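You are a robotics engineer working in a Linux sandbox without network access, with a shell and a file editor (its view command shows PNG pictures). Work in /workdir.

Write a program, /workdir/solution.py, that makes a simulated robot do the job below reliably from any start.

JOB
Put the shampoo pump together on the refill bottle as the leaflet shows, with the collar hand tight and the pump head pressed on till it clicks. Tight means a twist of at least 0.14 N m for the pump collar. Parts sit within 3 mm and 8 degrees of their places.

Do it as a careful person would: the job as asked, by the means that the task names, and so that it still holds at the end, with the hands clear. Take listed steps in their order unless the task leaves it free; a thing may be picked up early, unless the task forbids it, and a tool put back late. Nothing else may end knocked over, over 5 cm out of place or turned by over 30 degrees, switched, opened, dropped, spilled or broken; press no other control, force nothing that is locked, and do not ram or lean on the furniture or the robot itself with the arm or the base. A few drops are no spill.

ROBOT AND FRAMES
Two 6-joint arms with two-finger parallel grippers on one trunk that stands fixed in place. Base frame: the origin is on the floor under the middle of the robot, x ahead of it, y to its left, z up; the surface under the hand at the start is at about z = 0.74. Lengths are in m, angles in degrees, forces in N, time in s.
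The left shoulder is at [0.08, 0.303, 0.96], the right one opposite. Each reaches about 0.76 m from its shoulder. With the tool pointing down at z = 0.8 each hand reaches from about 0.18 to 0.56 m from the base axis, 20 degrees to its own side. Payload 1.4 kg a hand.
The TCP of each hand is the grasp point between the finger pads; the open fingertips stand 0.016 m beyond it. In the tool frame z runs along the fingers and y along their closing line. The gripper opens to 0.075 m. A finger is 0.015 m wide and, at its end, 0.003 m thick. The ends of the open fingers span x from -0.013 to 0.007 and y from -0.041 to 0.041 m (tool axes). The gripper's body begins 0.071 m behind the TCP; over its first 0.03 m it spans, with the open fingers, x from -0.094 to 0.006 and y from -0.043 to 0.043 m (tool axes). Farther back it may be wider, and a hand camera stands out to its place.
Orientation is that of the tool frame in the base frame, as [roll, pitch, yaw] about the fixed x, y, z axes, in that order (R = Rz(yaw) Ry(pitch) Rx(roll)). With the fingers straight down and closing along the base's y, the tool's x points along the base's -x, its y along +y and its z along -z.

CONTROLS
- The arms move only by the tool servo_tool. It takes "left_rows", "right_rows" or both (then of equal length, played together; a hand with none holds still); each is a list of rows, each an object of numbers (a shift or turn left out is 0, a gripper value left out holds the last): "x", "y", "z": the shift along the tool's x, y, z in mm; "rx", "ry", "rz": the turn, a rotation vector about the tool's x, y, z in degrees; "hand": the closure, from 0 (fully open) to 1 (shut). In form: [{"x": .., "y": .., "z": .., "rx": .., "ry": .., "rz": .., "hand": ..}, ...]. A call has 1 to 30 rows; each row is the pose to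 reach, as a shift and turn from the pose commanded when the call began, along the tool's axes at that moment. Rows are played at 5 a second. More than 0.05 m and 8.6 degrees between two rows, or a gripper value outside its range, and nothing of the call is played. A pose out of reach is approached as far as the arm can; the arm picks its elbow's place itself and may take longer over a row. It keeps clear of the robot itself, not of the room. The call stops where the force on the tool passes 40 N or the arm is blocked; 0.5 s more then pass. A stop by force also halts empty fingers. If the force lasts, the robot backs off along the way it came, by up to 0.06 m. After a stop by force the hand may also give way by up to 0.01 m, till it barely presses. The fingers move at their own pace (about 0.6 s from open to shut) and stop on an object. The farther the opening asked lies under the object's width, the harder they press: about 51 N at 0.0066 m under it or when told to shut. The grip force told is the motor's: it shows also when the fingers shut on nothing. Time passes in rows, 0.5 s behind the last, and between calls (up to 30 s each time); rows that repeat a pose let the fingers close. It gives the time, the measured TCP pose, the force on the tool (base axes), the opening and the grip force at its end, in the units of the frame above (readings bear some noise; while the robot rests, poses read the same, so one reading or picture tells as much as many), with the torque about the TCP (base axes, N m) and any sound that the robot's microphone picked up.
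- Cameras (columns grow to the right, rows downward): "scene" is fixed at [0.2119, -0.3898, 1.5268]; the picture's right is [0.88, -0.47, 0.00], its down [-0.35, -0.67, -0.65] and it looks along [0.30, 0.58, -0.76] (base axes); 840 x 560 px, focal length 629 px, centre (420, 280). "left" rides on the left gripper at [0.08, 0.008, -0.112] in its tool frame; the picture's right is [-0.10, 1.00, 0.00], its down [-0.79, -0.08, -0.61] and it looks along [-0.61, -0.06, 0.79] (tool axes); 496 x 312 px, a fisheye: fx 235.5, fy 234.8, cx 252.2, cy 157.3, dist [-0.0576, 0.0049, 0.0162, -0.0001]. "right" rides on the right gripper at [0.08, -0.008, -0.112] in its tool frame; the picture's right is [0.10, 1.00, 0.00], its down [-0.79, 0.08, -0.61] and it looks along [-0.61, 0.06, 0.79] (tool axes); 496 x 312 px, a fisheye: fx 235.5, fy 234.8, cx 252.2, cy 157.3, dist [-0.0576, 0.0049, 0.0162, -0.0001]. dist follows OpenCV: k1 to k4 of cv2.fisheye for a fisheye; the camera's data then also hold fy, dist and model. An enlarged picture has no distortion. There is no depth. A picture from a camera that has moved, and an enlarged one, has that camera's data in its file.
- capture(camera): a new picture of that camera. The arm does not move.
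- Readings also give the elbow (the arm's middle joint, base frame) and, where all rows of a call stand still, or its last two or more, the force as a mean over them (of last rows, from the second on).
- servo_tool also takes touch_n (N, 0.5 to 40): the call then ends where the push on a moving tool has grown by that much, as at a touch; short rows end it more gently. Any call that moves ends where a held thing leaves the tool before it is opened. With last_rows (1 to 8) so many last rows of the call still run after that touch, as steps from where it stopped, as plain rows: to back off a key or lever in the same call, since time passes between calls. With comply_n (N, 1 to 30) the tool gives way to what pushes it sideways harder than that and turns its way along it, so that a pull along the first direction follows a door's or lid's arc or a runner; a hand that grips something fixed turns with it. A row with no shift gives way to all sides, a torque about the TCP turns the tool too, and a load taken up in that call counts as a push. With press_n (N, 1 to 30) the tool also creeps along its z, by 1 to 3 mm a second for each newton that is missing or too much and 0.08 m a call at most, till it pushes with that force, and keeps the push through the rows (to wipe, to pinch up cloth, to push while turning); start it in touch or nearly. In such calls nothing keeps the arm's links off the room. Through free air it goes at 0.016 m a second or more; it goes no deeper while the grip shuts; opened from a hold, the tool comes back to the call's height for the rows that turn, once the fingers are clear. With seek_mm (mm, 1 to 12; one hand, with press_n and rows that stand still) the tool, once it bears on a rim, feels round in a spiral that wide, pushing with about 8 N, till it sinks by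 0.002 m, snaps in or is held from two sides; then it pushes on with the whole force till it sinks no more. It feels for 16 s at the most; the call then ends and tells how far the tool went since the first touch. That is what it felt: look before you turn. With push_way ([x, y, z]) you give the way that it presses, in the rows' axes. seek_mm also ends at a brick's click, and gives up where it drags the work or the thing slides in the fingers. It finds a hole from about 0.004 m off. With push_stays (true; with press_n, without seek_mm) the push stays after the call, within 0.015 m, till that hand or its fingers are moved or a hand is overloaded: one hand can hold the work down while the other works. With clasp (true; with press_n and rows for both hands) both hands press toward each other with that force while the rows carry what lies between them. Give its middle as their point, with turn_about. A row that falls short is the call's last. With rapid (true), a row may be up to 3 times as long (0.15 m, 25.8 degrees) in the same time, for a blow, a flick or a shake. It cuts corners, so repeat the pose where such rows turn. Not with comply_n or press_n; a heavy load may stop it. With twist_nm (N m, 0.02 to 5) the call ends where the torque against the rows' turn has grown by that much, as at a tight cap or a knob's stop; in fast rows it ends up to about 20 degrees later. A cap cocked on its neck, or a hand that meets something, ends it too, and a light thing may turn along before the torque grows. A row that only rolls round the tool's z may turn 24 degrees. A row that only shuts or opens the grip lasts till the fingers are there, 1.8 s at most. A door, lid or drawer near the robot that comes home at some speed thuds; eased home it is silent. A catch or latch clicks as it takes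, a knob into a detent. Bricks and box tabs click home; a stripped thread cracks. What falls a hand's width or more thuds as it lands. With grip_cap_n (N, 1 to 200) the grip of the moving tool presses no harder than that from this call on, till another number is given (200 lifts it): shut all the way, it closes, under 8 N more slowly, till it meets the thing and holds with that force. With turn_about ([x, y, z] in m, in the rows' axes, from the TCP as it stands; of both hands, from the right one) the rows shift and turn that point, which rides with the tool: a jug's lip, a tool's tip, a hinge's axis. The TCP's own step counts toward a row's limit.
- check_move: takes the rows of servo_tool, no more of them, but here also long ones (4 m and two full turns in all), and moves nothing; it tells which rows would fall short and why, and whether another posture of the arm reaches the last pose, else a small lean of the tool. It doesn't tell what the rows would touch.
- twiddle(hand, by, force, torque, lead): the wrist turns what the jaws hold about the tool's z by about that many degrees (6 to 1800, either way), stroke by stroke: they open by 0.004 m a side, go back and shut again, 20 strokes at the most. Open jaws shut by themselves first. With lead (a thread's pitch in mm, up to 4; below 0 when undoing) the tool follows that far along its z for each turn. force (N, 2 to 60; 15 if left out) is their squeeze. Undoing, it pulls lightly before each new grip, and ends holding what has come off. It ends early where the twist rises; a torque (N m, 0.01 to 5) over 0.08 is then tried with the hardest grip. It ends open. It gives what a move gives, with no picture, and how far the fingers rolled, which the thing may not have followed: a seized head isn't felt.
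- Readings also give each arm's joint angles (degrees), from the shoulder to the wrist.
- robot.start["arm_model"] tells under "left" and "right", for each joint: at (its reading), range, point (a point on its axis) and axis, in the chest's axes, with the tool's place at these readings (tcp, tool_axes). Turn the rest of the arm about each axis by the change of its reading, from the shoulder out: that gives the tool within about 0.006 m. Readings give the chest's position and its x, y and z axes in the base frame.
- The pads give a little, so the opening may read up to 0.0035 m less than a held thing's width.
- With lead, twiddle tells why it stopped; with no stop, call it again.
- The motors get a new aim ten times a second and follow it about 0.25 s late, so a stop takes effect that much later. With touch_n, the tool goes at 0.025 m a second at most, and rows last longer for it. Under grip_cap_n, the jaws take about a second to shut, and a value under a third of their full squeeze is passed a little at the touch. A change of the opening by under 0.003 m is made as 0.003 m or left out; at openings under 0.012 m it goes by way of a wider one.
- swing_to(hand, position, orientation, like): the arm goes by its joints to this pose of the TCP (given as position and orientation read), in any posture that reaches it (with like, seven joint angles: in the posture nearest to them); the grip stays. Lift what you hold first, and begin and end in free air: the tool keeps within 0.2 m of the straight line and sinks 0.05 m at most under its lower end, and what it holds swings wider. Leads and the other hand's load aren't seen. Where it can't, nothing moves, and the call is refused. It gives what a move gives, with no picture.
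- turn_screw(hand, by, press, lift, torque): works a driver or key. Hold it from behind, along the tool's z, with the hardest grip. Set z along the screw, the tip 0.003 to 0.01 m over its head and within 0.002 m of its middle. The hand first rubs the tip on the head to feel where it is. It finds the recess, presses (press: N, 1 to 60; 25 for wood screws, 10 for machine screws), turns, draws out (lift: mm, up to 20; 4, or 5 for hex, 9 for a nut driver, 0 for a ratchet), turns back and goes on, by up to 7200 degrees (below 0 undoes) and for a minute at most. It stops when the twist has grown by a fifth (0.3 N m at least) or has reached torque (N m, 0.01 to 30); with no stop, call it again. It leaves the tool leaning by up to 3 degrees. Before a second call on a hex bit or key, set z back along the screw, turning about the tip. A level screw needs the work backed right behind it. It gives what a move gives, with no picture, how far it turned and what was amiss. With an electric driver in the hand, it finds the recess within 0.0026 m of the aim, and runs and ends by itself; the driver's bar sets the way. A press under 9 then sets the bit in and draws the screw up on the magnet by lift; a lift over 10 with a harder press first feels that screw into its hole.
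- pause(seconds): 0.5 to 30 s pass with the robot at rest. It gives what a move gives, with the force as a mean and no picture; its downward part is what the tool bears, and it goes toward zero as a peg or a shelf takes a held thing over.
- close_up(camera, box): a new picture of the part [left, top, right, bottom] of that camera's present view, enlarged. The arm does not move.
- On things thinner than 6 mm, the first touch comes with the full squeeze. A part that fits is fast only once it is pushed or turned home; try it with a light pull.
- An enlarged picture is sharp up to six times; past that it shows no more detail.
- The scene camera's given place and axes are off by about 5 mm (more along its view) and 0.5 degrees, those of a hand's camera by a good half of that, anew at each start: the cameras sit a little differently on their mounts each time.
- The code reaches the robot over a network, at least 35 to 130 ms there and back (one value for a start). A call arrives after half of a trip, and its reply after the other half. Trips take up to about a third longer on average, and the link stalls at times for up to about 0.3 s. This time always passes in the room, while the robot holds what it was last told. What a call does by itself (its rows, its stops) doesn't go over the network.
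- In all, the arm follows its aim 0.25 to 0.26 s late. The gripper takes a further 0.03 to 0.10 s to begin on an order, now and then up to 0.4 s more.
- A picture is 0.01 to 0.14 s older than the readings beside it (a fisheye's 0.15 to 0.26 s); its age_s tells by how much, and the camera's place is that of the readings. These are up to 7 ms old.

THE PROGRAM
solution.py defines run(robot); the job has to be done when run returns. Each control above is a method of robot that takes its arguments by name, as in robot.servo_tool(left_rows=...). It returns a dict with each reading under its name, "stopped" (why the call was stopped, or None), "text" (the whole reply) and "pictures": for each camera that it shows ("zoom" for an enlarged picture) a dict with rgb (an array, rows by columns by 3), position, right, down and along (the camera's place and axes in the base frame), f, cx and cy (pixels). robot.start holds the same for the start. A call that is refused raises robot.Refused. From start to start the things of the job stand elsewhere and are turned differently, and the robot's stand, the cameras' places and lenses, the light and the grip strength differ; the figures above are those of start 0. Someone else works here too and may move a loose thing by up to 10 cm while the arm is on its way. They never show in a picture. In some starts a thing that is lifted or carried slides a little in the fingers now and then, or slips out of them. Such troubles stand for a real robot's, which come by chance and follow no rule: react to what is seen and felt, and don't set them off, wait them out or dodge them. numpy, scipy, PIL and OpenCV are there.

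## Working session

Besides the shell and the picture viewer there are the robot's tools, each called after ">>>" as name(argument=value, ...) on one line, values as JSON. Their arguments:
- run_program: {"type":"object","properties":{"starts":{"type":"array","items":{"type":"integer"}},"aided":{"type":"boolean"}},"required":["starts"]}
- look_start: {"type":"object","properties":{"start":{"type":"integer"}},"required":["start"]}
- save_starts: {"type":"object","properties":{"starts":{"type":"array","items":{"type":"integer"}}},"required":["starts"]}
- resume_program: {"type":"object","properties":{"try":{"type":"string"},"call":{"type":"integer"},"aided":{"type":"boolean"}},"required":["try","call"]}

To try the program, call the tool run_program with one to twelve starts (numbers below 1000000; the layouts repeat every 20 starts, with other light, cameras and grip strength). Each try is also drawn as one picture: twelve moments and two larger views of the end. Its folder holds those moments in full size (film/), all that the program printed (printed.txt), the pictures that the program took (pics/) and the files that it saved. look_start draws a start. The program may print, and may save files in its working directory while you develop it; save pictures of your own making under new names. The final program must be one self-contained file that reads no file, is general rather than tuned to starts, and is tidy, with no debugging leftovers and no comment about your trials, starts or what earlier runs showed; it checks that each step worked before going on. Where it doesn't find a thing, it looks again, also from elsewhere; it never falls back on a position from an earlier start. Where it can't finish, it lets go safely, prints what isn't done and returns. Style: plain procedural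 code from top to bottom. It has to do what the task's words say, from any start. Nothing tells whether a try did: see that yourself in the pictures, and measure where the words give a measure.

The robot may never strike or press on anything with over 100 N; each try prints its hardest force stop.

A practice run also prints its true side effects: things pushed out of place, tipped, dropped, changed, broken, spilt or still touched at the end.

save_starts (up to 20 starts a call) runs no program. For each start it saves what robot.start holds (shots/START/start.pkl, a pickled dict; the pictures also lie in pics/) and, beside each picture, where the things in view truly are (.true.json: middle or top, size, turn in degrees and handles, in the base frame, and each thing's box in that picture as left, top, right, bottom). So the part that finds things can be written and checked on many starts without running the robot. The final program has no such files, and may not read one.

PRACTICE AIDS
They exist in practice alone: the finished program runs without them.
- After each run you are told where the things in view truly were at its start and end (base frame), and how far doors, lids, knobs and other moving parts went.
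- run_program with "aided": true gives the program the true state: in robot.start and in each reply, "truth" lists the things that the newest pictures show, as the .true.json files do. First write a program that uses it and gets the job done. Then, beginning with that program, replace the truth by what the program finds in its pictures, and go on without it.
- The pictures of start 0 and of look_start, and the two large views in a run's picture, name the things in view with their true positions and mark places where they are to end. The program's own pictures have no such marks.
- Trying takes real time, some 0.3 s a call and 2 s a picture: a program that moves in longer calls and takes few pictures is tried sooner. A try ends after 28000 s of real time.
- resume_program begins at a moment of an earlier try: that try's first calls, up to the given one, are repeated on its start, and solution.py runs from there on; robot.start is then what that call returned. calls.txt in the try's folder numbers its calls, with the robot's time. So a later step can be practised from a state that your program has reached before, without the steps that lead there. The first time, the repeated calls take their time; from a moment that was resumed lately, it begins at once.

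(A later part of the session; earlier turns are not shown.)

>>> run_program(starts=[0,1,5,9,10,16], aided=true)

```text
start 0: the program ran to its end; ended at 123 s after 76 calls; force stops 0; side effects: none; picture: runs/011_start0/film.png
truly, at the start (base frame, m): refill bottle middle [0.518, 0.146, 0.801], turned -103.0 degrees; neck seal middle [0.496, 0.26, 0.753], turned 87.0 degrees; pump barrel middle [0.58, 0.337, 0.759], turned -163.0 degrees; pump spring middle [0.511, 0.335, 0.763], turned 21.0 degrees; piston middle [0.471, -0.007, 0.773], turned -134.0 degrees; pump collar middle [0.505, -0.138, 0.766], turned 87.0 degrees; pump head middle [0.441, -0.161, 0.752], turned -112.0 degrees; valve board middle [0.515, 0.32, 0.78], turned -90.0 degrees; plunger board middle [0.523, -0.073, 0.748], turned -103.0 degrees
truly, at the end (base frame, m): refill bottle middle [0.367, -0.007, 0.801], turned -163.0 degrees; neck seal middle [0.367, -0.008, 0.862], turned -39.0 degrees; pump barrel middle [0.58, 0.337, 0.759], turned -163.0 degrees; valve ball middle [0.468, 0.438, 0.746], turned -165.0 degrees; pump spring middle [0.511, 0.335, 0.763], turned 21.0 degrees; piston middle [0.471, -0.007, 0.773], turned -134.0 degrees; pump collar middle [0.505, -0.138, 0.766], turned 87.0 degrees; pump head middle [0.441, -0.161, 0.752], turned -112.0 degrees; valve board middle [0.515, 0.32, 0.78], turned -90.0 degrees; shampoo pump leaflet middle [0.764, 0.02, 0.873], turned -96.0 degrees; plunger board middle [0.523, -0.073, 0.748], turned -103.0 degrees
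le "solution.py", line 1691, in run
    hand=fetch(robot,name)
  File "solution.py", line 1582, in fetch
    raise RuntimeError(f"the {name} cannot be taken")
RuntimeError: the barrel cannot be taken

start 1: the program ran to its end; ended at 274 s after 171 calls; force stops 0; side effects: sp ball is still touched; picture: runs/011_start1/film.png
truly, at the start (base frame, m): refill bottle middle [0.527, -0.008, 0.801], turned -68.0 degrees; neck seal middle [0.577, 0.255, 0.75], turned 115.0 degrees; pump barrel middle [0.447, 0.221, 0.761], turned -29.0 degrees; valve ball middle [0.463, 0.32, 0.746], turned -110.0 degrees; pump spring middle [0.508, 0.236, 0.763], turned -7.0 degrees; piston middle [0.568, -0.323, 0.748], turned -176.0 degrees; pump collar middle [0.568, -0.221, 0.766], turned 81.0 degrees; pump head middle [0.528, -0.147, 0.76], turned -36.0 degrees; plunger board middle [0.525, -0.202, 0.748], turned -94.0 degrees
truly, at the end (base frame, m): refill bottle middle [0.367, 0.004, 0.801], turned -53.0 degrees; neck seal middle [0.367, 0.004, 0.861], turned 13.0 degrees; pump barrel middle [0.503, 0.272, 0.755], turned 68.0 degrees; valve ball middle [0.369, -0.003, 0.895], turned -51.0 degrees; pump spring middle [0.507, 0.236, 0.763], turned -7.0 degrees; piston middle [0.568, -0.323, 0.748], turned -176.0 degrees; pump collar middle [0.568, -0.221, 0.766], turned 81.0 degrees; pump head middle [0.528, -0.147, 0.76], turned -36.0 degrees; valve board middle [0.513, 0.159, 0.78], turned -85.0 degrees; plunger board middle [0.525, -0.202, 0.748], turned -94.0 degrees; shampoo pump leaflet middle [0.784, 0.026, 0.873], turned -93.0 degrees
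^^^^^^^^^^^^^^^^^^^^^^^^^^^^^^^^^^^^^^^^^^^^^^^^^^^^
  File "solution.py", line 1445, in measure
    raise RuntimeError(f"the {base} is not where it was")
RuntimeError: the barrel is not where it was

start 5: the program ran to its end; ended at 135 s after 87 calls; force stops 0; side effects: sp seal is still touched; picture: runs/011_start5/film.png
truly, at the start (base frame, m): refill bottle middle [0.541, 0.098, 0.801], turned -77.0 degrees; neck seal middle [0.443, 0.235, 0.753], turned -134.0 degrees; pump barrel middle [0.539, 0.262, 0.759], turned -89.0 degrees; valve ball middle [0.457, 0.4, 0.746], turned 128.0 degrees; pump spring middle [0.586, 0.356, 0.763], turned 53.0 degrees; piston middle [0.451, -0.04, 0.773], turned 3.0 degrees; pump collar middle [0.529, -0.19, 0.766], turned -126.0 degrees; pump head middle [0.523, -0.059, 0.76], turned 118.0 degrees; valve board middle [0.518, 0.283, 0.78], turned -90.0 degrees; plunger board middle [0.509, -0.121, 0.748], turned -99.0 degrees
truly, at the end (base frame, m): refill bottle middle [0.375, 0.0, 0.801], turned -107.0 degrees; neck seal middle [0.375, 0.001, 0.879], turned -129.0 degrees; pump barrel middle [0.539, 0.262, 0.759], turned -89.0 degrees; valve ball middle [0.457, 0.4, 0.746], turned 128.0 degrees; pump spring middle [0.586, 0.356, 0.763], turned 53.0 degrees; piston middle [0.451, -0.04, 0.773], turned 3.0 degrees; pump collar middle [0.529, -0.19, 0.766], turned -126.0 degrees; pump head middle [0.523, -0.059, 0.76], turned 118.0 degrees; plunger board middle [0.509, -0.121, 0.748], turned -99.0 degrees; valve board middle [0.518, 0.283, 0.78], turned -90.0 degrees; shampoo pump leaflet middle [0.74, 0.058, 0.873], turned -93.0 degrees
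^^^^^^^^^^^^^^^^^^^^^^^^^^^^^^^^^^^^^^^^^^^^^^^^^^
  File "solution.py", line 1559, in line_up
    raise RuntimeError(f"the {name} could not be lined up")
RuntimeError: the seal could not be lined up

start 9: the program ran to its end; ended at 433 s after 282 calls; force stops 0; side effects: none; picture: runs/011_start9/film.png
truly, at the start (base frame, m): refill bottle middle [0.527, -0.042, 0.801], turned -100.0 degrees; neck seal middle [0.537, 0.243, 0.753], turned -133.0 degrees; pump barrel middle [0.495, 0.106, 0.759], turned -152.0 degrees; piston middle [0.473, -0.282, 0.773], turned -152.0 degrees; pump collar middle [0.571, -0.272, 0.764], turned 81.0 degrees; pump head middle [0.452, -0.131, 0.76], turned 158.0 degrees; plunger board middle [0.501, -0.199, 0.748], turned -82.0 degrees
truly, at the end (base frame, m): refill bottle middle [0.383, -0.001, 0.801], turned -86.0 degrees; pump barrel middle [0.383, -0.001, 0.813], turned -40.0 degrees; piston middle [0.383, -0.001, 0.89], turned -115.0 degrees; pump collar middle [0.383, -0.001, 0.875], turned 65.0 degrees; pump head middle [0.452, -0.131, 0.76], turned 158.0 degrees; plunger board middle [0.501, -0.199, 0.748], turned -82.0 degrees; valve board middle [0.537, 0.18, 0.78], turned -84.0 degrees; shampoo pump leaflet middle [0.756, -0.152, 0.873], turned -80.0 degrees

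start 10: the program ran to its end; ended at 164 s after 102 calls; force stops 0; side effects: none; picture: runs/011_start10/film.png
truly, at the start (base frame, m): refill bottle middle [0.506, 0.051, 0.801], turned -58.0 degrees; neck seal middle [0.581, 0.336, 0.753], turned 35.0 degrees; pump barrel middle [0.511, 0.236, 0.763], turned -120.0 degrees; valve ball middle [0.369, 0.294, 0.746], turned -178.0 degrees; pump spring middle [0.509, 0.333, 0.763], turned 11.0 degrees; piston middle [0.558, -0.118, 0.773], turned 128.0 degrees; pump collar middle [0.539, -0.191, 0.764], turned 74.0 degrees; pump head middle [0.437, -0.062, 0.76], turned -134.0 degrees; valve board middle [0.515, 0.27, 0.78], turned -90.0 degrees
truly, at the end (base frame, m): refill bottle middle [0.38, 0.017, 0.801], turned -88.0 degrees; neck seal middle [0.38, 0.016, 0.862], turned -26.0 degrees; pump barrel middle [0.436, 0.207, 0.755], turned -32.0 degrees; valve ball middle [0.369, 0.294, 0.746], turned -178.0 degrees; pump spring middle [0.509, 0.333, 0.763], turned 11.0 degrees; piston middle [0.558, -0.118, 0.773], turned 128.0 degrees; pump collar middle [0.539, -0.191, 0.764], turned 74.0 degrees; pump head middle [0.437, -0.062, 0.76], turned -134.0 degrees; valve board middle [0.515, 0.27, 0.78], turned -90.0 degrees; plunger board middle [0.51, -0.099, 0.748], turned -96.0 degrees; shampoo pump leaflet middle [0.784, 0.039, 0.873], turned -95.0 degrees
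^^^^^^^^^^^^^^^^^^^^^^^^^^^^^^^^^^^^^^^^^^^^^^^
  File "solution.py", line 1310, in travel
    raise RuntimeError(f"the {hand} arm did not get through")
RuntimeError: the left arm did not get through

start 16: the program ran to its end; ended at 268 s after 160 calls; force stops 0; side effects: sp ball is still touched; picture: runs/011_start16/film.png
truly, at the start (base frame, m): refill bottle middle [0.532, 0.034, 0.801], turned -83.0 degrees; neck seal middle [0.426, 0.204, 0.745], turned -90.0 degrees; pump barrel middle [0.564, 0.291, 0.759], turned -38.0 degrees; pump spring middle [0.494, 0.14, 0.763], turned -104.0 degrees; piston middle [0.451, -0.23, 0.773], turned 40.0 degrees; pump collar middle [0.548, -0.249, 0.763], turned -14.0 degrees; pump head middle [0.479, -0.098, 0.76], turned -102.0 degrees; valve board middle [0.528, 0.207, 0.78], turned -86.0 degrees; plunger board middle [0.515, -0.155, 0.748], turned -90.0 degrees
truly, at the end (base frame, m): refill bottle middle [0.391, 0.009, 0.801], turned -113.0 degrees; neck seal middle [0.391, 0.01, 0.861], turned -172.0 degrees; pump barrel middle [0.5, -0.009, 0.751], turned -66.0 degrees; valve ball middle [0.392, 0.005, 0.893], turned 170.0 degrees; pump spring middle [0.494, 0.14, 0.763], turned -104.0 degrees; piston middle [0.451, -0.23, 0.773], turned 40.0 degrees; pump collar middle [0.548, -0.249, 0.763], turned -14.0 degrees; pump head middle [0.479, -0.098, 0.76], turned -102.0 degrees; plunger board middle [0.515, -0.155, 0.748], turned -90.0 degrees; valve board middle [0.528, 0.207, 0.78], turned -86.0 degrees; shampoo pump leaflet middle [0.753, 0.084, 0.873], turned -86.0 degrees
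^^^^^^^^^^^^^^^^^^^^^^^^^^^^^^^^^^^^^^^^^^^^^^^^^^^^
  File "solution.py", line 1445, in measure
    raise RuntimeError(f"the {base} is not where it was")
RuntimeError: the barrel is not where it was
```

```bash
cd /workdir/runs; cut -c1-230 011_start9/log.txt
```

```text
9 14s   candidate bottle <[512.5 -43.9 737. ] z[0. 0. 1.] y146> 0.16 <[512.2 -44.2 741.5] z[ 0. -0.  1.] y146> 0.44
9 14s    TRUTH bottle [527. -42. 801.] tilt 0 yaw -100.00 z [  0. 122.] age 0 err [-0.1   1.19  1.51] tilt 0.29 
9 14s grasp bottle right 14.86 [7.04, 8.00] lean 20.00 h 120.86 [37, 53.00]
12 22s refit bottle 0.43 [ 3.33 -2.14 -0.01 -0.    0.   -0.  ]
18 28s refit bottle 0.50 [ 0.5   0.32 -0.2  -0.    0.   -0.  ]
23 34s at grasp [ 1.57 -1.55  0.3  -0.13 -0.27  0.02]
24 36s gripped 36.60 30.20
24 36s carry 10 0
25 37s lifted [ 2.65  2.48  3.73  0.82 -0.84  0.04] [-3.80, -1.10, -3.10]
31 46s    TRUTH bottle [383.  -2. 801.] tilt 0 yaw -86.00 z [  0. 122.] age 0 err [0.54 0.51 0.  ] tilt 0.00 
31 46s CHECKPOINT bottle
38 62s   candidate seal <[523.6 238.1 747.5] z[-0. -0.  1.] y80> 0.47 <[523.6 237.3 748.4] z[0.01 0.   1.  ] y80> 0.93
38 62s   candidate seal <[523.2 237.2 760.6] z[-0.08  0.01 -1.  ] y149> 0.46 <[523.7 237.3 765.1] z[-0.01  0.   -1.  ] y149> 0.65
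38 62s    TRUTH seal [537. 243. 753.] tilt 0 yaw -133.00 z [ 8. 19.] age 0 err [-1.31 -2.09  0.91] tilt 0.36 
38 62s grasp seal left 14.23 [6.63, 8.00] lean 30.00 h 19.39 [37, 53.00]
41 70s refit seal 0.93 [-0.9  -0.93  0.22 -0.23  0.46  0.  ]
47 76s refit seal 0.94 [ 0.11  0.89 -0.16 -0.06  0.13 -0.  ]
52 81s at grasp [-2.8  -1.42 -3.04 -0.13  0.78  0.04]
53 84s gripped 35.70 7.30
60 99s measure seal {seal: 0.94, bottle: 0.70} held [-0.85 -1.91  0.46 -0.54 -1.85 -0.97] base [-2.05 -2.69  2.42 -0.15 -0.1   0.  ]
60 99s   miss [-0.7   0.57  2.47] 1.81
60 99s lower 124 114
65 105s   entry [-0.65  0.45 -0.02] [1.60, -0.70, -0.50]
66 107s   end [-0.8   0.3  -1.25] [0.90, 0.50, 2.50]
68 107s    TRUTH seal [383.  -3. 862.] tilt 0 yaw -178.00 z [116. 127.] age 0 
72 110s    TRUTH bottle [383.  -2. 801.] tilt 0 yaw -86.00 z [  0. 122.] age 0 err [-1.7  -1.87  2.42] tilt 0.00 
72 110s    TRUTH seal [383.  -3. 862.] tilt 0 yaw -178.00 z [116. 127.] age 0 err [-1.7  -0.87  1.92] tilt 0.00 
72 110s CHECKPOINT seal
79 124s   candidate barrel <[510.6  43.8 753.7] z[-0.44  0.89  0.09] y25> 0.39 <[511.5  44.3 750.9] z[-0.46  0.88  0.13] y26> 0.83
79 124s   candidate barrel <[419.9 218.9 784. ] z[ 0.46 -0.86 -0.22] y-15> 0.32 <[419.3 221.4 776.8] z[ 0.46 -0.88 -0.14] y-4> 0.28
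79 124s    TRUTH barrel [495. 105. 759.] tilt 83 yaw -152.00 z [-7. 44.] age 0 err [-0.65 -0.01  0.28] tilt 82.62 
79 124s grasp barrel left 10.66 [7.61, 4.55] lean 60.00 h 100.37 [24.50, 40.50]
82 131s refit barrel 0.99 [-0.3  -1.76  0.04 -0.09 -0.01 -0.28]
88 137s refit barrel 0.99 [ 0.36 -0.37  0.33 -0.03 -0.02  0.03]
91 141s at grasp [ 0.11 -0.31 -0.78 -0.27 -0.07 -0.31]
92 143s gripped 23.20 24.10
99 161s measure barrel {barrel: 0.70, seal: 0.88} held [ 0.83  0.61 -0.48  0.19 -0.17 -0.23] base [-0.39  0.2  -0.5  -0.08  0.12  0.  ]
99 161s   miss [ 0.24 -0.33  0.71] 0.45
99 161s lower None 66
104 167s   entry [ 1.14 -1.24  0.24] [1.30, -0.40, 1.40]
105 173s   end [0.54 1.14 0.67] [-0.30, 0.50, 0.30]
107 173s measure barrel {barrel: 0.63, seal: 0.85} held [-0.12  0.33  0.44  0.24  0.25 -0.04] base [ 1.09 -0.11 -0.02  0.01  0.1   0.  ]
107 173s   miss [1.76 0.69 0.21] 0.51
107 173s lower 60 41.00
112 179s   entry [ 2.1  -1.75  1.78] [2.00, -0.90, 0.70]
113 181s   end [ 2.66  1.36 -0.06] [-1.50, 0.90, 1.30]
115 181s    TRUTH barrel [381.  -4. 847.] tilt 0 yaw -26.00 z [ 41. 172.] age 0 
119 184s    TRUTH bottle [383.  -2. 801.] tilt 0 yaw -86.00 z [  0. 122.] age 0 err [-0.97 -1.77  1.9 ] tilt 0.00 
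119 184s    TRUTH seal [383.  -1. 861.] tilt 0 yaw -175.00 z [116. 127.] age 0 err [-0.97 -2.76  2.4 ] tilt 0.00 
119 184s    TRUTH barrel [386.   3. 890.] tilt 8 yaw -24.00 z [ 82. 217.] age 0 err [ -3.97  -6.76 -74.6 ] tilt 0.00 
119 184s CHECKPOINT barrel
126 202s   candidate ball <[397.6 320.1 739.9] z[0. 0. 1.] y-172> 0.40 <[398.  319.9 739.7] z[-0.  0.  1.] y-172> 0.60
126 202s    TRUTH ball [410. 322. 746.] tilt 0 yaw -83.00 z [ 0. 13.] age 0 err [-0.58  0.43  0.24] tilt 0.00 
126 202s grasp ball left 7.62 [5.02, 2.60] lean -0.00 h 18.00 [13, 29.00]
129 208s refit ball 0.74 [ 1.46 -0.3   0.06 -0.   -0.   -0.  ]
135 213s refit ball 0.62 [-0.81  0.25 -0.05 -0.   -0.   -0.  ]
138 217s at grasp [ 0.54  0.06  0.31 -0.   -0.23 -0.25]
139 220s gripped 11.80 7.30
143 229s measure ball {ball: 0.24, barrel: 0.87} held [-0.59 -0.42  0.19  0.    0.    0.  ] base [ 0.45 -2.45  0.64 -0.01 -0.01  0.  ]
143 229s   miss [ 1.74 -2.78  0.4 ] 0.31
148 233s measure ball {ball: 0.24, barrel: 0.86} held [ 0.02  0.01 -0.01 -0.   -0.   -0.  ] base [ 0.23 -0.03  0.34 -0.    0.01 -0.  ]
148 233s   miss [ 0.59 -0.11  0.42] 0.22
148 233s lower 142 137.00
153 238s   entry [ 0.76 -2.32  0.21] [2.30, -3.40, 0.80]
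154 240s   end [ 0.5  -0.15  0.11] [0.40, 0.20, 0.20]
156 240s    TRUTH ball [382.  -3. 884.] tilt 5 yaw 124.00 z [137. 152.] age 0 
160 242s    TRUTH bottle [383.  -2. 801.] tilt 0 yaw -86.00 z [  0. 122.] age 0 err [-0.25 -4.22  2.88] tilt 0.00 
160 242s    TRUTH seal [383.  -3. 861.] tilt 0 yaw -170.00 z [116. 127.] age 0 err [-0.26 -3.21  3.38] tilt 0.00 
160 242s    TRUTH barrel [383.  -4. 813.] tilt 0 yaw -41.00 z [  8. 139.] age 0 err [-0.26 -2.21  3.38] tilt 0.00 
160 242s    TRUTH ball [383.  -3. 827.] tilt 5 yaw 124.00 z [80. 95.] age 2 err [-0.26 -3.21  5.38] tilt 0.00 
160 242s CHECKPOINT ball
166 256s   candidate spring <[583.3 253.7 749.7] z[-0.1   0.06  0.99] y133> 0.46 <[582.  254.1 746.7] z[0.01 0.   1.  ] y133> 0.93
166 256s    TRUTH spring [594. 257. 763.] tilt 0 yaw -109.00 z [ 8. 38.] age 0 err [ 0.16  1.21 -1.35] tilt 0.71 
166 256s grasp spring left 12.07 [7.55, 4.70] lean 20.00 h 32.74 [17.80, 33.80]
169 266s refit spring 1.00 [-1.39 -0.62 -0.12  0.19 -0.35 -0.  ]
175 272s refit spring 1.00 [ 0.07 -2.12 -0.18  0.61 -0.03 -0.  ]
180 278s at grasp [-2.4  -1.56 -3.15 -0.02  0.35 -0.2 ]
181 280s gripped 17.00 6.70
188 296s measure spring {spring: 0.62, barrel: 0.90} held [ 0.23  0.52  1.86 -0.92  0.84  0.16] base [-2.15  0.29  0.52 -0.08  0.24 -0.  ]
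188 296s   miss [ 0.4  -1.1  -0.21] 1.55
188 296s lower 141 120.00
193 302s   entry [ 1.78 -0.42  0.94] [2.70, -0.60, -0.50]
194 304s   end [-1.19 -0.45  0.57] [0.50, -0.60, 0.70]
196 304s    TRUTH spring [382.  -4. 875.] tilt 1 yaw -151.00 z [120. 151.] age 0 
200 307s    TRUTH bottle [383.  -2. 801.] tilt 0 yaw -86.00 z [  0. 122.] age 0 err [-1.87 -3.76  3.41] tilt 0.00 
200 307s    TRUTH seal [383.  -3. 861.] tilt 0 yaw -170.00 z [116. 127.] age 0 err [-1.87 -2.75  3.91] tilt 0.00 
200 307s    TRUTH barrel [383.  -3. 813.] tilt 0 yaw -41.00 z [  8. 139.] age 0 err [-1.87 -2.74  3.91] tilt 0.00 
200 307s    TRUTH ball [383.  -3. 827.] tilt 5 yaw 124.00 z [80. 95.] age 1 err [-1.87 -2.74  5.91] tilt 0.00 
200 307s    TRUTH spring [382.  -3. 850.] tilt 0 yaw -149.00 z [ 95. 125.] age 0 err [-0.87 -2.76 -1.69] tilt 0.00 
200 307s CHECKPOINT spring
207 322s   candidate piston <[ 457.1 -287.3  749. ] z[0. 0. 1.] y154> 0.46 <[ 456.4 -287.2  749.4] z[0.01 0.   1.  ] y154> 0.66
207 322s    TRUTH piston [ 473. -282.  773.] tilt 0 yaw -152.00 z [ 8. 58.] age 0 err [ 0.11 -2.03  1.38] tilt 0.54 
207 322s grasp piston right 15.99 [7.99, 8.00] lean -0.00 h 52.50 [11.80, 27.80]
210 331s refit piston 0.53 [ 0.71  1.76  0.29  0.2  -0.08 -0.  ]
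216 337s refit piston 0.60 [-0.59  1.18  0.11 -0.08 -0.    0.  ]
219 341s at grasp [-0.02 -0.47  0.38 -0.06  0.04  0.04]
220 343s gripped 11.20 10.50
227 359s measure piston {piston: 0.54, barrel: 0.85} held [ 0.27 -0.66  0.28 -0.2   0.02 -0.08] base [ 1.52  2.86 -0.61 -0.08  0.22  0.  ]
227 359s   miss [ 3.21  3.26 -1.44] 0.32
234 364s measure piston {piston: 0.50, barrel: 0.70} held [ 0.25  0.44  0.13  0.48 -0.2   0.18] base [ 0.61 -0.35  0.19  0.    0.03 -0.  ]
234 364s   miss [1.65 0.41 0.77] 0.24
234 364s lower 141 120.00
239 370s   entry [ 1.07 -0.01 -0.12] [1.50, 1.50, 0.40]
240 372s   end [-0.81  0.05 -4.02] [2.20, 2.20, 4.70]
242 372s    TRUTH piston [383.  -3. 890.] tilt 0 yaw -120.00 z [125. 175.] age 0 
246 375s    TRUTH bottle [383.  -2. 801.] tilt 0 yaw -86.00 z [  0. 122.] age 0 err [ 0.8  -1.06  2.99] tilt 0.00 
246 375s    TRUTH seal [383.  -3. 861.] tilt 0 yaw -170.00 z [116. 127.] age 0 err [ 0.8  -0.05  3.49] tilt 0.00 
246 375s    TRUTH barrel [383.  -3. 813.] tilt 0 yaw -41.00 z [  8. 139.] age 0 err [ 0.8  -0.04  3.49] tilt 0.00 
246 375s    TRUTH ball [383.  -3. 827.] tilt 5 yaw 124.00 z [80. 95.] age 47 err [ 0.8  -0.04  5.49] tilt 0.00 
246 375s    TRUTH spring [382.  -3. 850.] tilt 0 yaw -149.00 z [ 95. 125.] age 6 err [ 1.8  -0.06 -2.11] tilt 0.00 
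246 375s    TRUTH piston [383.  -3. 890.] tilt 0 yaw -120.00 z [125. 175.] age 0 err [ 0.8  -0.06 -2.01] tilt 0.00 
246 375s CHECKPOINT piston
253 393s   candidate collar <[ 559.1 -271.5  743.5] z[ 0.02 -0.28  0.96] y-53> 0.32 <[ 553.5 -272.4  747.1] z[ 0.15 -0.25  0.96] y-53> 0.45
253 393s   candidate collar <[ 575.  -276.3  761.3] z[-0.99 -0.14 -0.04] y-85> 0.34 <[ 572.6 -276.8  759.8] z[-0.99 -0.01  0.11] y-81> 0.27
253 393s   candidate collar <[ 554.4 -296.1  759.9] z[0.21 0.98 0.04] y-13> 0.33 <[ 551.7 -294.8  762.5] z[0.3  0.95 0.05] y-18> 0.23
253 393s   candidate collar <[ 558.7 -284.3  778.1] z[-0.07  0.35 -0.94] y-72> 0.31 <[ 557.1 -281.   777.8] z[-0.02  0.24 -0.97] y-73> 0.42
253 393s    TRUTH collar [ 571. -272.  764.] tilt 17 yaw 81.00 z [-3. 50.] age 0 err [ 1.55 -0.87  0.05] tilt 16.76 
253 393s grasp collar right 15.50 [7.69, 8.00] lean -20.00 h 28.24 [45.80, 61.80]
256 399s refit collar 0.45 [-0.24  0.46 -0.12  0.42  0.04 -0.05]
262 405s refit collar 0.39 [ 0.38  2.69  0.19 -0.05  0.12  0.05]
266 410s at grasp [-0.17 -0.16  0.25  0.25  0.33 -0.26]
267 412s gripped 45.30 16.90
270 418s measure collar {collar: 0.54, barrel: 0.95} held [ 0.3  -0.22  0.92 -0.35 -0.33  0.13] base [-0.07  0.85  0.79 -0.01 -0.   -0.  ]
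270 418s   miss [-0.63  0.43  0.64] 0.52
270 418s lower None 107.00
275 424s   entry [0.42 1.63 1.87] [1.30, 2.40, 0.70]
276 430s   end [-0.05 -1.59 -8.34] [1.80, 1.80, 6.70]
278 430s    TRUTH collar [383.  -1. 875.] tilt 0 yaw 65.00 z [117. 153.] age 0 
282 433s    TRUTH bottle [383.  -1. 801.] tilt 0 yaw -86.00 z [  0. 122.] age 0 err [ 0.72 -1.19  3.77] tilt 0.00 
282 433s    TRUTH seal [384.  -1. 861.] tilt 0 yaw -170.00 z [116. 127.] age 0 err [-0.28 -1.18  4.27] tilt 0.00 
282 433s    TRUTH barrel [383.  -1. 813.] tilt 0 yaw -40.00 z [  8. 139.] age 0 err [ 0.72 -1.18  4.27] tilt 0.00 
282 433s    TRUTH ball [383.  -3. 827.] tilt 5 yaw 124.00 z [80. 95.] age 83 err [0.72 0.82 6.27] tilt 0.00 
282 433s    TRUTH spring [382.  -3. 850.] tilt 0 yaw -149.00 z [ 95. 125.] age 42 err [ 1.72  0.81 -1.33] tilt 0.00 
282 433s    TRUTH piston [383.  -1. 890.] tilt 0 yaw -115.00 z [125. 175.] age 0 err [ 0.72 -1.19 -1.23] tilt 0.00 
282 433s    TRUTH collar [383.  -1. 875.] tilt 0 yaw 65.00 z [117. 153.] age 0 err [ 0.72 -1.18 -6.48] tilt 0.00 
282 433s CHECKPOINT collar
282 433s real 2304.68 cpu 38.30
```

View /workdir/runs/011_start9/film.png

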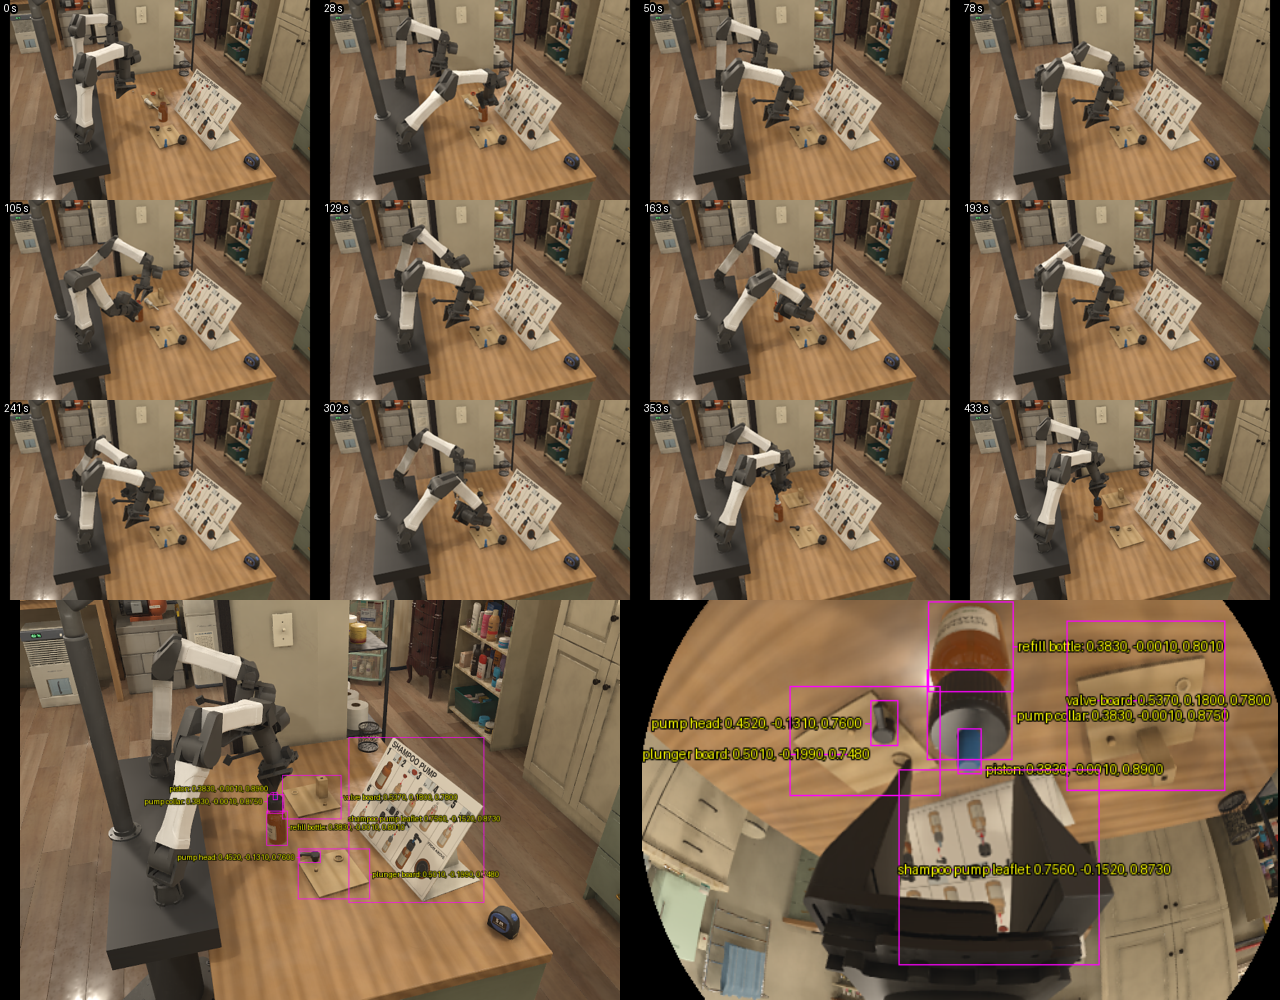

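```bash
cd /workdir/runs; for k in 0 1 5 10 16; do echo "== $k"; grep -v "TRUTH\|File \|^    \|CHECKP" 011_start$k/log.txt | cut -c1-200 | head -48; done
```

```text
== 0
9 15s   candidate bottle <[517.4 159.9 737. ] z[0. 0. 1.] y76> 0.14 <[516.6 160.6 740.3] z[0. 0. 1.] y76> 0.41
9 15s   candidate bottle <[558.2  98.  737. ] z[0. 0. 1.] y122> 0.12 <[558.5  95.  738.3] z[-0.  0.  1.] y122> 0.05
9 15s grasp bottle left 15.43 [7.43, 8.00] lean -0.00 h 121.00 [37, 53.00]
12 23s refit bottle 0.45 [-0.46  1.33 -0.08 -0.    0.    0.  ]
18 29s refit bottle 0.43 [ 0.06  0.37 -0.06 -0.    0.    0.  ]
21 33s at grasp [-0.16 -0.15  0.97  0.09 -0.07  0.22]
22 35s gripped 36.90 31.80
22 35s carry 10 0
23 36s lifted [ 3.62 -1.11  5.74 -0.16 -0.8   0.02] [-3.20, -0.40, -3.90]
35 59s   candidate seal <[492.6 274.1 749. ] z[0. 0. 1.] y-8> 0.47 <[491.8 274.4 749.1] z[0. 0. 1.] y-8> 0.89
35 59s   candidate seal <[492.7 275.1 762.3] z[-0.01 -0.13 -0.99] y67> 0.44 <[492.5 275.4 764. ] z[-0.07 -0.11 -0.99] y67> 0.61
35 59s grasp seal left 15.69 [7.69, 8.00] lean -0.00 h 20.50 [37, 53.00]
38 66s refit seal 0.97 [ 0.33  1.49  0.21 -0.18 -0.01  0.  ]
40 68s refit seal 0.97 [-0.25  0.34 -0.53  0.17  0.32 -0.  ]
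45 74s at grasp [ 0.49 -1.14 -0.45 -0.13 -0.19 -0.19]
46 76s gripped 36.10 6.50
53 91s measure seal {seal: 0.93, bottle: 0.54} held [-0.28  0.15  0.4   0.22 -0.04  0.09] base [ 1.09 -1.43  3.86 -0.06 -0.11  0.  ]
53 91s   miss [ 4.1  -3.06  5.06] 0.85
57 94s measure seal {seal: 0.90, bottle: 0.51} held [-0.23  0.06  0.23 -0.08  0.09  0.05] base [ 0.35  0.1  -0.5  -0.01 -0.    0.  ]
57 94s   miss [ 0.26  0.54 -0.06] 0.18
57 94s lower 124 114
62 100s   entry [-1.23  1.55 -0.85] [1.30, -1.10, -1.40]
63 101s   end [-1.11 -0.07 -1.79] [0.70, -0.60, 3.60]
76 123s   candidate barrel <[594.8 295.7 743.5] z[-0.33  0.93  0.15] y31> 0.35 <[594.9 292.9 748.9] z[-0.32  0.94  0.13] y28> 0.95
76 123s   candidate barrel <[540.5 486.3 767.3] z[ 0.21 -0.97 -0.1 ] y6> 0.32 <[532.8 484.4 773.2] z[ 0.29 -0.95 -0.14] y8> 0.28
76 123s Traceback (most recent call last):
RuntimeError: the barrel cannot be taken

76 123s real 536.27 cpu 12.91
== 1
9 15s   candidate bottle <[527.7 -13.6 737. ] z[0. 0. 1.] y155> 0.16 <[529.2 -15.  739.7] z[0. 0. 1.] y155> 0.48
9 15s grasp bottle right 14.68 [7.08, 8.00] lean 30.00 h 120.43 [37, 53.00]
12 24s refit bottle 0.62 [ 2.78 -3.12 -0.19 -0.    0.   -0.  ]
18 30s refit bottle 0.60 [ 0.27 -0.12  0.06 -0.   -0.   -0.  ]
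23 36s at grasp [ 1.23 -0.99  1.54  0.04 -0.37  0.1 ]
24 39s gripped 36.70 31.00
24 39s carry 10 0
25 40s lifted [ 1.83  4.04  7.36  1.5  -0.74  0.1 ] [3.10, 0.00, -2.60]
38 66s   candidate seal <[580.5 243.8 742.8] z[0.14 0.37 0.92] y155> 0.46 <[581.  244.  743.3] z[0.15 0.31 0.94] y154> 0.90
38 66s   candidate seal <[583.3 249.6 754.7] z[-0.24 -0.32 -0.92] y61> 0.46 <[582.9 249.1 758.1] z[-0.07 -0.33 -0.94] y61> 0.58
38 66s grasp seal left 12.30 [4.70, 8.00] lean -30.00 h 18.39 [37, 53.00]
41 74s refit seal 0.93 [-0.36 -1.72  0.18  0.07 -0.02 -0.01]
47 80s refit seal 0.92 [-0.17  0.13  0.08 -0.11  0.01  0.02]
52 86s at grasp [ 0.99  0.68  0.36  0.01 -0.25  0.18]
53 89s gripped 35.60 8.20
60 106s measure seal {seal: 0.97, bottle: 0.46} held [ 0.11  0.11 -0.05  1.8  -0.48 -1.2 ] base [-1.84 -2.77  3.09  0.05 -0.03  0.  ]
60 106s   miss [-0.93 -3.77  4.53] 1.83
65 110s measure seal {seal: 0.95, bottle: 0.43} held [-0.44  0.12 -0.88  0.02 -0.02 -0.22] base [ 1.08  2.01 -0.9  -0.02  0.01 -0.  ]
65 110s   miss [1.67 1.8  0.3 ] 0.20
72 116s measure seal {seal: 0.96, bottle: 0.44} held [-0.07 -0.08 -0.13 -0.   -0.02 -0.09] base [ 0.37  0.3  -0.01 -0.    0.01 -0.  ]
72 116s   miss [ 0.38 -0.45 -0.19] 0.11
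72 116s lower 124 114
77 122s   entry [ 0.27  1.9  -1.47] [0.80, -0.50, -0.30]
78 124s   end [-4.63  5.31 -7.68] [-0.10, -0.10, 4.10]
91 144s   candidate barrel <[416.7 155.8 761. ] z[ 0.54  0.84 -0.05] y146> 0.39 <[416.4 156.9 765.6] z[ 0.54  0.84 -0.07] y145> 0.90
91 144s   candidate barrel <[526.  323.7 774.8] z[-0.56 -0.81 -0.15] y-57> 0.32 <[526.7 325.3 764.7] z[-0.56 -0.83 -0.06] y-42> 0.31
91 144s grasp barrel left 5.32 [4.97, 3.35] lean -90.00 h 87.00 [24.50, 35.50]
95 156s refit barrel 0.99 [ 0.36  0.59 -0.83  0.37 -0.23  0.25]
101 163s refit barrel 0.93 [-0.27 -0.98 -0.16  0.22 -0.18 -0.3 ]
106 169s at grasp [ 2.25  0.32  1.89  0.01 -0.16  0.04]
107 171s gripped 23.90 23.10
114 187s measure barrel {barrel: 0.57, seal: 0.34} held [0.57 0.17 0.5  0.24 0.03 0.15] base [ 0.69  0.9  -0.49 -0.07 -0.05 -0.  ]
114 187s   miss [ 1.04  1.42 -0.4 ] 0.65
114 187s lower None 66
116 190s   entry [-0.32  0.09  0.5 ] [-1.70, 0.10, 1.50]
117 196s   end [ 1.36  1.42 -0.51] [0.10, 1.00, 1.00]
119 196s measure barrel {barrel: 0.54, seal: 0.25} held [-0.86  0.96 -1.22  0.57  0.1  -0.14] base [-0.83 -6.77  0.5  -0.01 -0.03  0.  ]
119 196s   miss [ 1.38 -6.3   1.2 ] 0.90
126 202s measure barrel {barrel: 0.56, seal: 0.35} held [-0.24  0.2  -0.4   0.12  0.1  -0.03] base [-0.06 -0.76  0.08 -0.   -0.01 -0.  ]
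126 202s   miss [0.45 3.25 0.12] 0.68
133 208s measure barrel {barrel: 0.53, seal: 0.39} held [-0.52 -0.08 -0.38  0.   -0.06  0.  ] base [ 0.83 -0.03 -0.31 -0.01 -0.01 -0.  ]
133 208s   miss [ 0.19  0.72 -1.5 ] 0.32
133 208s lower 60 47.00
138 214s   entry [0.87 2.63 0.31] [0.40, 0.10, 1.30]
139 216s   end [-1.83  2.83 -4.34] [-1.70, 1.00, 3.00]
153 244s   candidate ball <[476.4 283.4 740.8] z[0. 0. 1.] y-56> 0.44 <[476.8 282.6 739.3] z[-0.  0.  1.] y-56> 0.26
153 244s   candidate ball <[467.8 311.5 741.3] z[0. 0. 1.] y158> 0.43 <[468.4 311.6 740.9] z[-0.  0.  1.] y158> 0.62
153 244s grasp ball left 8.54 [6.14, 2.40] lean -0.00 h 18.00 [13, 29.00]
== 5
9 14s   candidate bottle <[533.5 107.3 737. ] z[0. 0. 1.] y92> 0.15 <[539.3 102.2 737.9] z[-0.  0.  1.] y92> 0.34
9 14s   candidate bottle <[571.3  39.6 737. ] z[0. 0. 1.] y127> 0.13 <[576.   38.2 736. ] z[0. 0. 1.] y127> 0.03
16 32s   candidate bottle <[535.8 100.5 737. ] z[0. 0. 1.] y154> 0.17 <[538.6 100.6 737.1] z[0.01 0.   1.  ] y154> 0.42
22 42s   candidate bottle <[536.4 106.  737. ] z[0. 0. 1.] y99> 0.17 <[537.4 102.8 739.3] z[0.01 0.   1.  ] y99> 0.43
22 42s grasp bottle left 14.86 [7.04, 8.00] lean 20.00 h 120.86 [37, 53.00]
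25 50s refit bottle 0.47 [-0.43  1.36 -0.03  0.    0.   -0.  ]
31 56s refit bottle 0.49 [ 0.26 -0.17  0.26 -0.    0.   -0.  ]
36 62s at grasp [-0.53  2.01 -2.53  0.12  0.44  0.36]
37 64s gripped 36.80 26.10
37 64s carry 10 0
38 65s lifted [ 2.9  -1.59  5.49 -0.54 -0.91 -0.05] [-3.70, 1.40, -4.30]
50 88s   candidate seal <[437.6 240.1 749.1] z[0.   0.02 1.  ] y-127> 0.45 <[438.  240.4 749. ] z[0. 0. 1.] y-127> 0.96
50 88s   candidate seal <[439.1 238.8 762.6] z[-0.06  0.18 -0.98] y-10> 0.41 <[438.4 240.  765. ] z[-0.04  0.06 -1.  ] y-10> 0.59
50 88s grasp seal left 15.69 [7.69, 8.00] lean -0.00 h 20.50 [37, 53.00]
53 95s refit seal 0.98 [ 2.3  -3.01  0.35 -0.32 -0.07 -0.  ]
55 97s refit seal 0.99 [-0.09  0.09 -0.29  0.14 -0.04 -0.  ]
56 99s at grasp [-0.48  0.2  -0.25  0.01  0.    0.02]
57 102s gripped 36.20 8.70
64 116s measure seal {seal: 0.86, bottle: 0.54} held [ 0.51 -0.21 -0.22  0.65 -4.6  -0.48] base [ 0.35 -0.93  1.86 -0.04  0.26  0.  ]
64 116s   miss [1.46 0.79 1.97] 4.51
71 122s measure seal {seal: 0.88, bottle: 0.50} held [-0.06 -0.4   0.   -0.1  -0.17 -0.  ] base [ 0.57 -0.03  0.13 -0.    0.02 -0.  ]
71 122s   miss [1.86 0.83 2.49] 0.07
75 124s measure seal {seal: 0.91, bottle: 0.44} held [-0.05 -0.24 -0.14 -0.13 -0.09  0.01] base [ 0.5   1.83  0.04 -0.02  0.03 -0.  ]
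75 124s   miss [ 0.49  2.09 -0.53] 0.28
82 130s measure seal {seal: 0.90, bottle: 0.46} held [ 0.03  0.14 -0.    0.14  0.   -0.01] base [ 0.42 -0.01  0.1   0.    0.01  0.  ]
82 130s   miss [ 1.91 -2.41  0.5 ] 0.63
87 135s Traceback (most recent call last):
RuntimeError: the seal could not be lined up

87 135s real 658.67 cpu 14.63
== 10
9 14s   candidate bottle <[498.6  37.5 737. ] z[0. 0. 1.] y84> 0.16 <[498.8  37.8 740.3] z[0. 0. 1.] y84> 0.36
9 14s grasp bottle left 14.86 [7.04, 8.00] lean 20.00 h 120.86 [37, 53.00]
12 22s refit bottle 0.44 [-0.21  1.59 -0.05 -0.    0.    0.  ]
18 28s refit bottle 0.44 [-1.   -2.12 -0.19  0.    0.    0.  ]
23 34s at grasp [ 0.66  1.1  -0.59  0.15 -0.02  0.33]
24 36s gripped 37.80 30.00
24 36s carry 10 -20
25 37s lifted [ 4.41 -2.35  9.16 -0.76 -1.32 -0.01] [-0.50, 0.00, -3.30]
37 63s   candidate seal <[579.4 321.5 747.8] z[0. 0. 1.] y-158> 0.48 <[579.7 321.9 746.8] z[0.01 0.   1.  ] y-158> 0.93
37 63s   candidate seal <[578.3 322.4 760.9] z[ 0.06 -0.1  -0.99] y158> 0.46 <[578.6 324.2 762.3] z[ 0.09 -0.14 -0.99] y158> 0.43
37 63s grasp seal left 13.36 [5.41, 8.00] lean 10.00 h 20.49 [37, 53.00]
40 70s refit seal 0.98 [-0.44 -3.02  0.17  0.31  0.22 -0.  ]
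46 76s refit seal 0.99 [ 0.18 -0.24  0.21 -0.09 -0.02  0.  ]
51 82s at grasp [-3.88 -2.04 -2.53 -0.1   0.65 -0.52]
52 85s gripped 35.10 10.20
59 102s measure seal {seal: 0.94, bottle: 0.50} held [ 1.56  1.16  0.77 -0.53 -0.56 -0.61] base [ 0.91 -0.82  2.11  0.09  0.05 -0.  ]
59 102s   miss [ 0.42 -2.07  2.45] 0.39
66 108s measure seal {seal: 0.94, bottle: 0.66} held [-0.62 -0.19  0.16  0.08  0.24  0.49] base [ 0.86  1.31 -0.19 -0.01  0.02 -0.  ]
66 108s   miss [ 0.06  0.33 -1.88] 0.18
66 108s lower 124 114
71 113s   entry [-3.37  0.92 -1.74] [2.90, -1.50, -0.30]
72 115s   end [ 0.3   1.77 -2.4 ] [1.00, -0.40, 1.50]
85 136s   candidate barrel <[560.3 190.3 760.3] z[-0.85  0.53  0.06] y-121> 0.36 <[563.2 190.  760.6] z[-0.85  0.53  0.04] y-121> 0.74
85 136s   candidate barrel <[397.2 299.6 777.8] z[ 0.81 -0.58 -0.11] y11> 0.29 <[392.9 293.5 775.7] z[ 0.85 -0.52 -0.1 ] y15> 0.30
85 136s grasp barrel left 10.97 [7.92, 4.55] lean 60.00 h 100.37 [24.50, 40.50]
88 146s refit barrel 0.94 [ 1.83  0.1   0.53 -0.04 -0.15  0.16]
93 150s refit barrel 0.90 [-0.35 -1.96 -0.16  0.05  0.09 -0.26]
98 156s at grasp [-2.02 -0.36 -1.41  0.11  0.41  0.02]
99 158s gripped 23.50 23.20
101 163s    SAID servo_tool stopped in row 8 (left hand): the held thing left the tool; the commanded pose is now the measured one
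101 163s stopped: time: 163.4
left_position: [0.4531, 0.1834, 0.8407]
left_orientation: [-158.0, 20.6, 175.2]
left_force: [0.4, -0.3, 0.1]
left_wrist_torque: [0.01, 0.0, 0.02]
left_grip_width: 0.0
left_finger_force: 26.8
left_joint angles: [7.9, 27.6, 0.0, 105.7, 24.9, 69.2, 3.1]
left_elbow: [0.2009, 0.2799, 1.1941]
right_position: [0.2694, -0.2819, 0.9549]
right_orientation: [179.8, -13.7, -174.9]
right_force: [0.6, -0.7, 0.1]
right_wrist_torque: [0.0, 0.0, -0.01]
right_grip_width: 0.0751
right_finger_force: 0.0
right_joint angles: [4.8, 9.0, 0.0, 104.5, 80.1, 89.8, -0.2]
right_elbow: [0.1212, -0.295, 1.2209]
left joints allow a turn about the tool's z of: [120.0, -120.0]
== 16
9 15s   candidate bottle <[516.   31.7 737. ] z[0. 0. 1.] y92> 0.14 <[516.2  29.2 740.6] z[-0.  0.  1.] y92> 0.32
9 15s   candidate bottle <[542.6 -34.7 737. ] z[0. 0. 1.] y159> 0.13 <[541.1 -34.3 736.8] z[-0. -0.  1.] y159> 0.01
16 30s   candidate bottle <[519.9  28.9 737. ] z[0. 0. 1.] y148> 0.15 <[518.1  28.8 740.4] z[0. 0. 1.] y148> 0.44
22 41s   candidate bottle <[519.8  31.5 737. ] z[0. 0. 1.] y144> 0.17 <[518.5  30.1 741.1] z[-0.  0.  1.] y144> 0.38
22 41s grasp bottle left 14.77 [7.17, 8.00] lean 30.00 h 120.43 [37, 53.00]
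26 52s refit bottle 0.65 [-2.28 -1.86  0.1   0.   -0.    0.  ]
30 56s refit bottle 0.48 [-0.34 -0.07  0.13  0.   -0.    0.  ]
35 62s at grasp [-2.09  1.01 -3.73  0.16  0.45 -0.03]
36 64s gripped 36.70 30.90
36 64s carry 10 0
37 66s lifted [ 3.57 -3.43  8.1  -1.47 -1.06 -0.14] [-2.90, 0.40, -3.40]
49 88s   candidate seal <[410.3 201.9 738.4] z[ 0.06 -0.08  1.  ] y-113> 0.48 <[410.8 201.  740.6] z[-0.01 -0.    1.  ] y-113> 0.66
49 88s   candidate seal <[410.3 201.3 752.2] z[ 0. -0. -1.] y-152> 0.44 <[411.5 200.7 755.7] z[-0.06  0.07 -1.  ] y-152> 0.48
49 88s grasp seal left 15.69 [7.69, 8.00] lean -0.00 h 20.50 [37, 53.00]
52 96s refit seal 0.75 [ 1.78  0.14  0.23 -0.22 -0.03 -0.  ]
58 102s refit seal 0.74 [-0.43 -2.07  0.03  0.02  0.15 -0.  ]
63 108s at grasp [-0.21 -1.11  0.84 -0.11  0.17  0.24]
64 111s gripped 36.20 10.00
67 118s measure seal {seal: 0.89, bottle: 0.38} held [ 0.34  0.82 -1.04 -0.09  0.07 -0.01] base [ 2.3   0.93  0.04 -0.04 -0.05  0.  ]
67 118s   miss [1.5  0.47 0.09] 0.55
67 118s lower 124 114
72 124s   entry [ 0.93 -0.86 -0.3 ] [1.80, -1.80, -0.60]
73 126s   end [-1.16 -0.54 -4.03] [1.60, -2.80, 5.40]
85 140s   candidate barrel <[591.5 336.3 750.9] z[-0.62 -0.77  0.12] y-28> 0.34 <[591.8 337.4 750. ] z[-0.62 -0.77  0.13] y-27> 0.64
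85 140s   candidate barrel <[483.8 170.9 775.9] z[ 0.48  0.86 -0.16] y-33> 0.28 <[473.4 177.5 780.9] z[ 0.56  0.8  -0.19] y-39> 0.27
85 140s grasp barrel left 7.17 [5.26, 4.39] lean 80.00 h 105.20 [24.50, 40.50]
88 147s refit barrel 0.88 [-1.59 -1.39 -0.35  0.01 -0.07 -0.15]
94 153s refit barrel 0.80 [ 0.03  0.29  0.52  0.02 -0.    0.  ]
99 160s at grasp [ 1.25 -0.84  1.83  0.1  -0.04  0.02]
100 162s gripped 23.10 23.70
108 187s measure barrel {barrel: 0.61, seal: 0.88} held [-2.01  0.3  -1.45  0.29  0.47 -0.19] base [-0.89 -1.22  1.55 -0.11  0.04  0.  ]
108 187s   miss [ 2.57 -0.31  3.76] 0.80
115 192s measure barrel {barrel: 0.47, seal: 0.90} held [ 0.64  0.08 -0.46 -0.   -0.35 -0.03] base [ 1.84  1.17  1.09 -0.01 -0.01 -0.  ]
115 192s   miss [0.44 1.33 3.77] 0.36
115 192s lower None 66
120 199s   entry [ 1.11 -0.51  0.43] [0.00, -3.80, -0.80]
121 205s   end [-0.56 -0.18  0.06] [-0.40, -1.50, 1.70]
123 205s measure barrel {barrel: 0.62, seal: 0.78} held [ 0.46  0.6   0.01  0.2  -0.13 -0.09] base [ 0.06 -0.15 -0.77 -0.09  0.04  0.  ]
123 205s   miss [-0.95 -0.92 -0.72] 0.42
123 205s lower 60 39.50
128 211s   entry [ 0.8   1.75 -0.54] [0.80, -1.80, -0.90]
129 214s   end [ 0.26 -1.24 -1.43] [0.00, 2.00, 1.50]
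137 228s    SAID servo_tool heard: thud
142 238s   candidate ball <[481.3 330.3 739.8] z[0. 0. 1.] y50> 0.42 <[481.6 330.9 739.2] z[ 0. -0.  1.] y50> 0.48
142 238s grasp ball left 7.11 [4.51, 2.60] lean -0.00 h 18.00 [13, 29.00]
145 246s refit ball 0.38 [-0.41  1.09 -0.04 -0.    0.    0.  ]
151 252s refit ball 0.42 [ 0.65 -0.19  0.02  0.   -0.   -0.  ]
156 258s at grasp [ 0.53  0.46 -0.03 -0.23 -0.2  -0.11]
```

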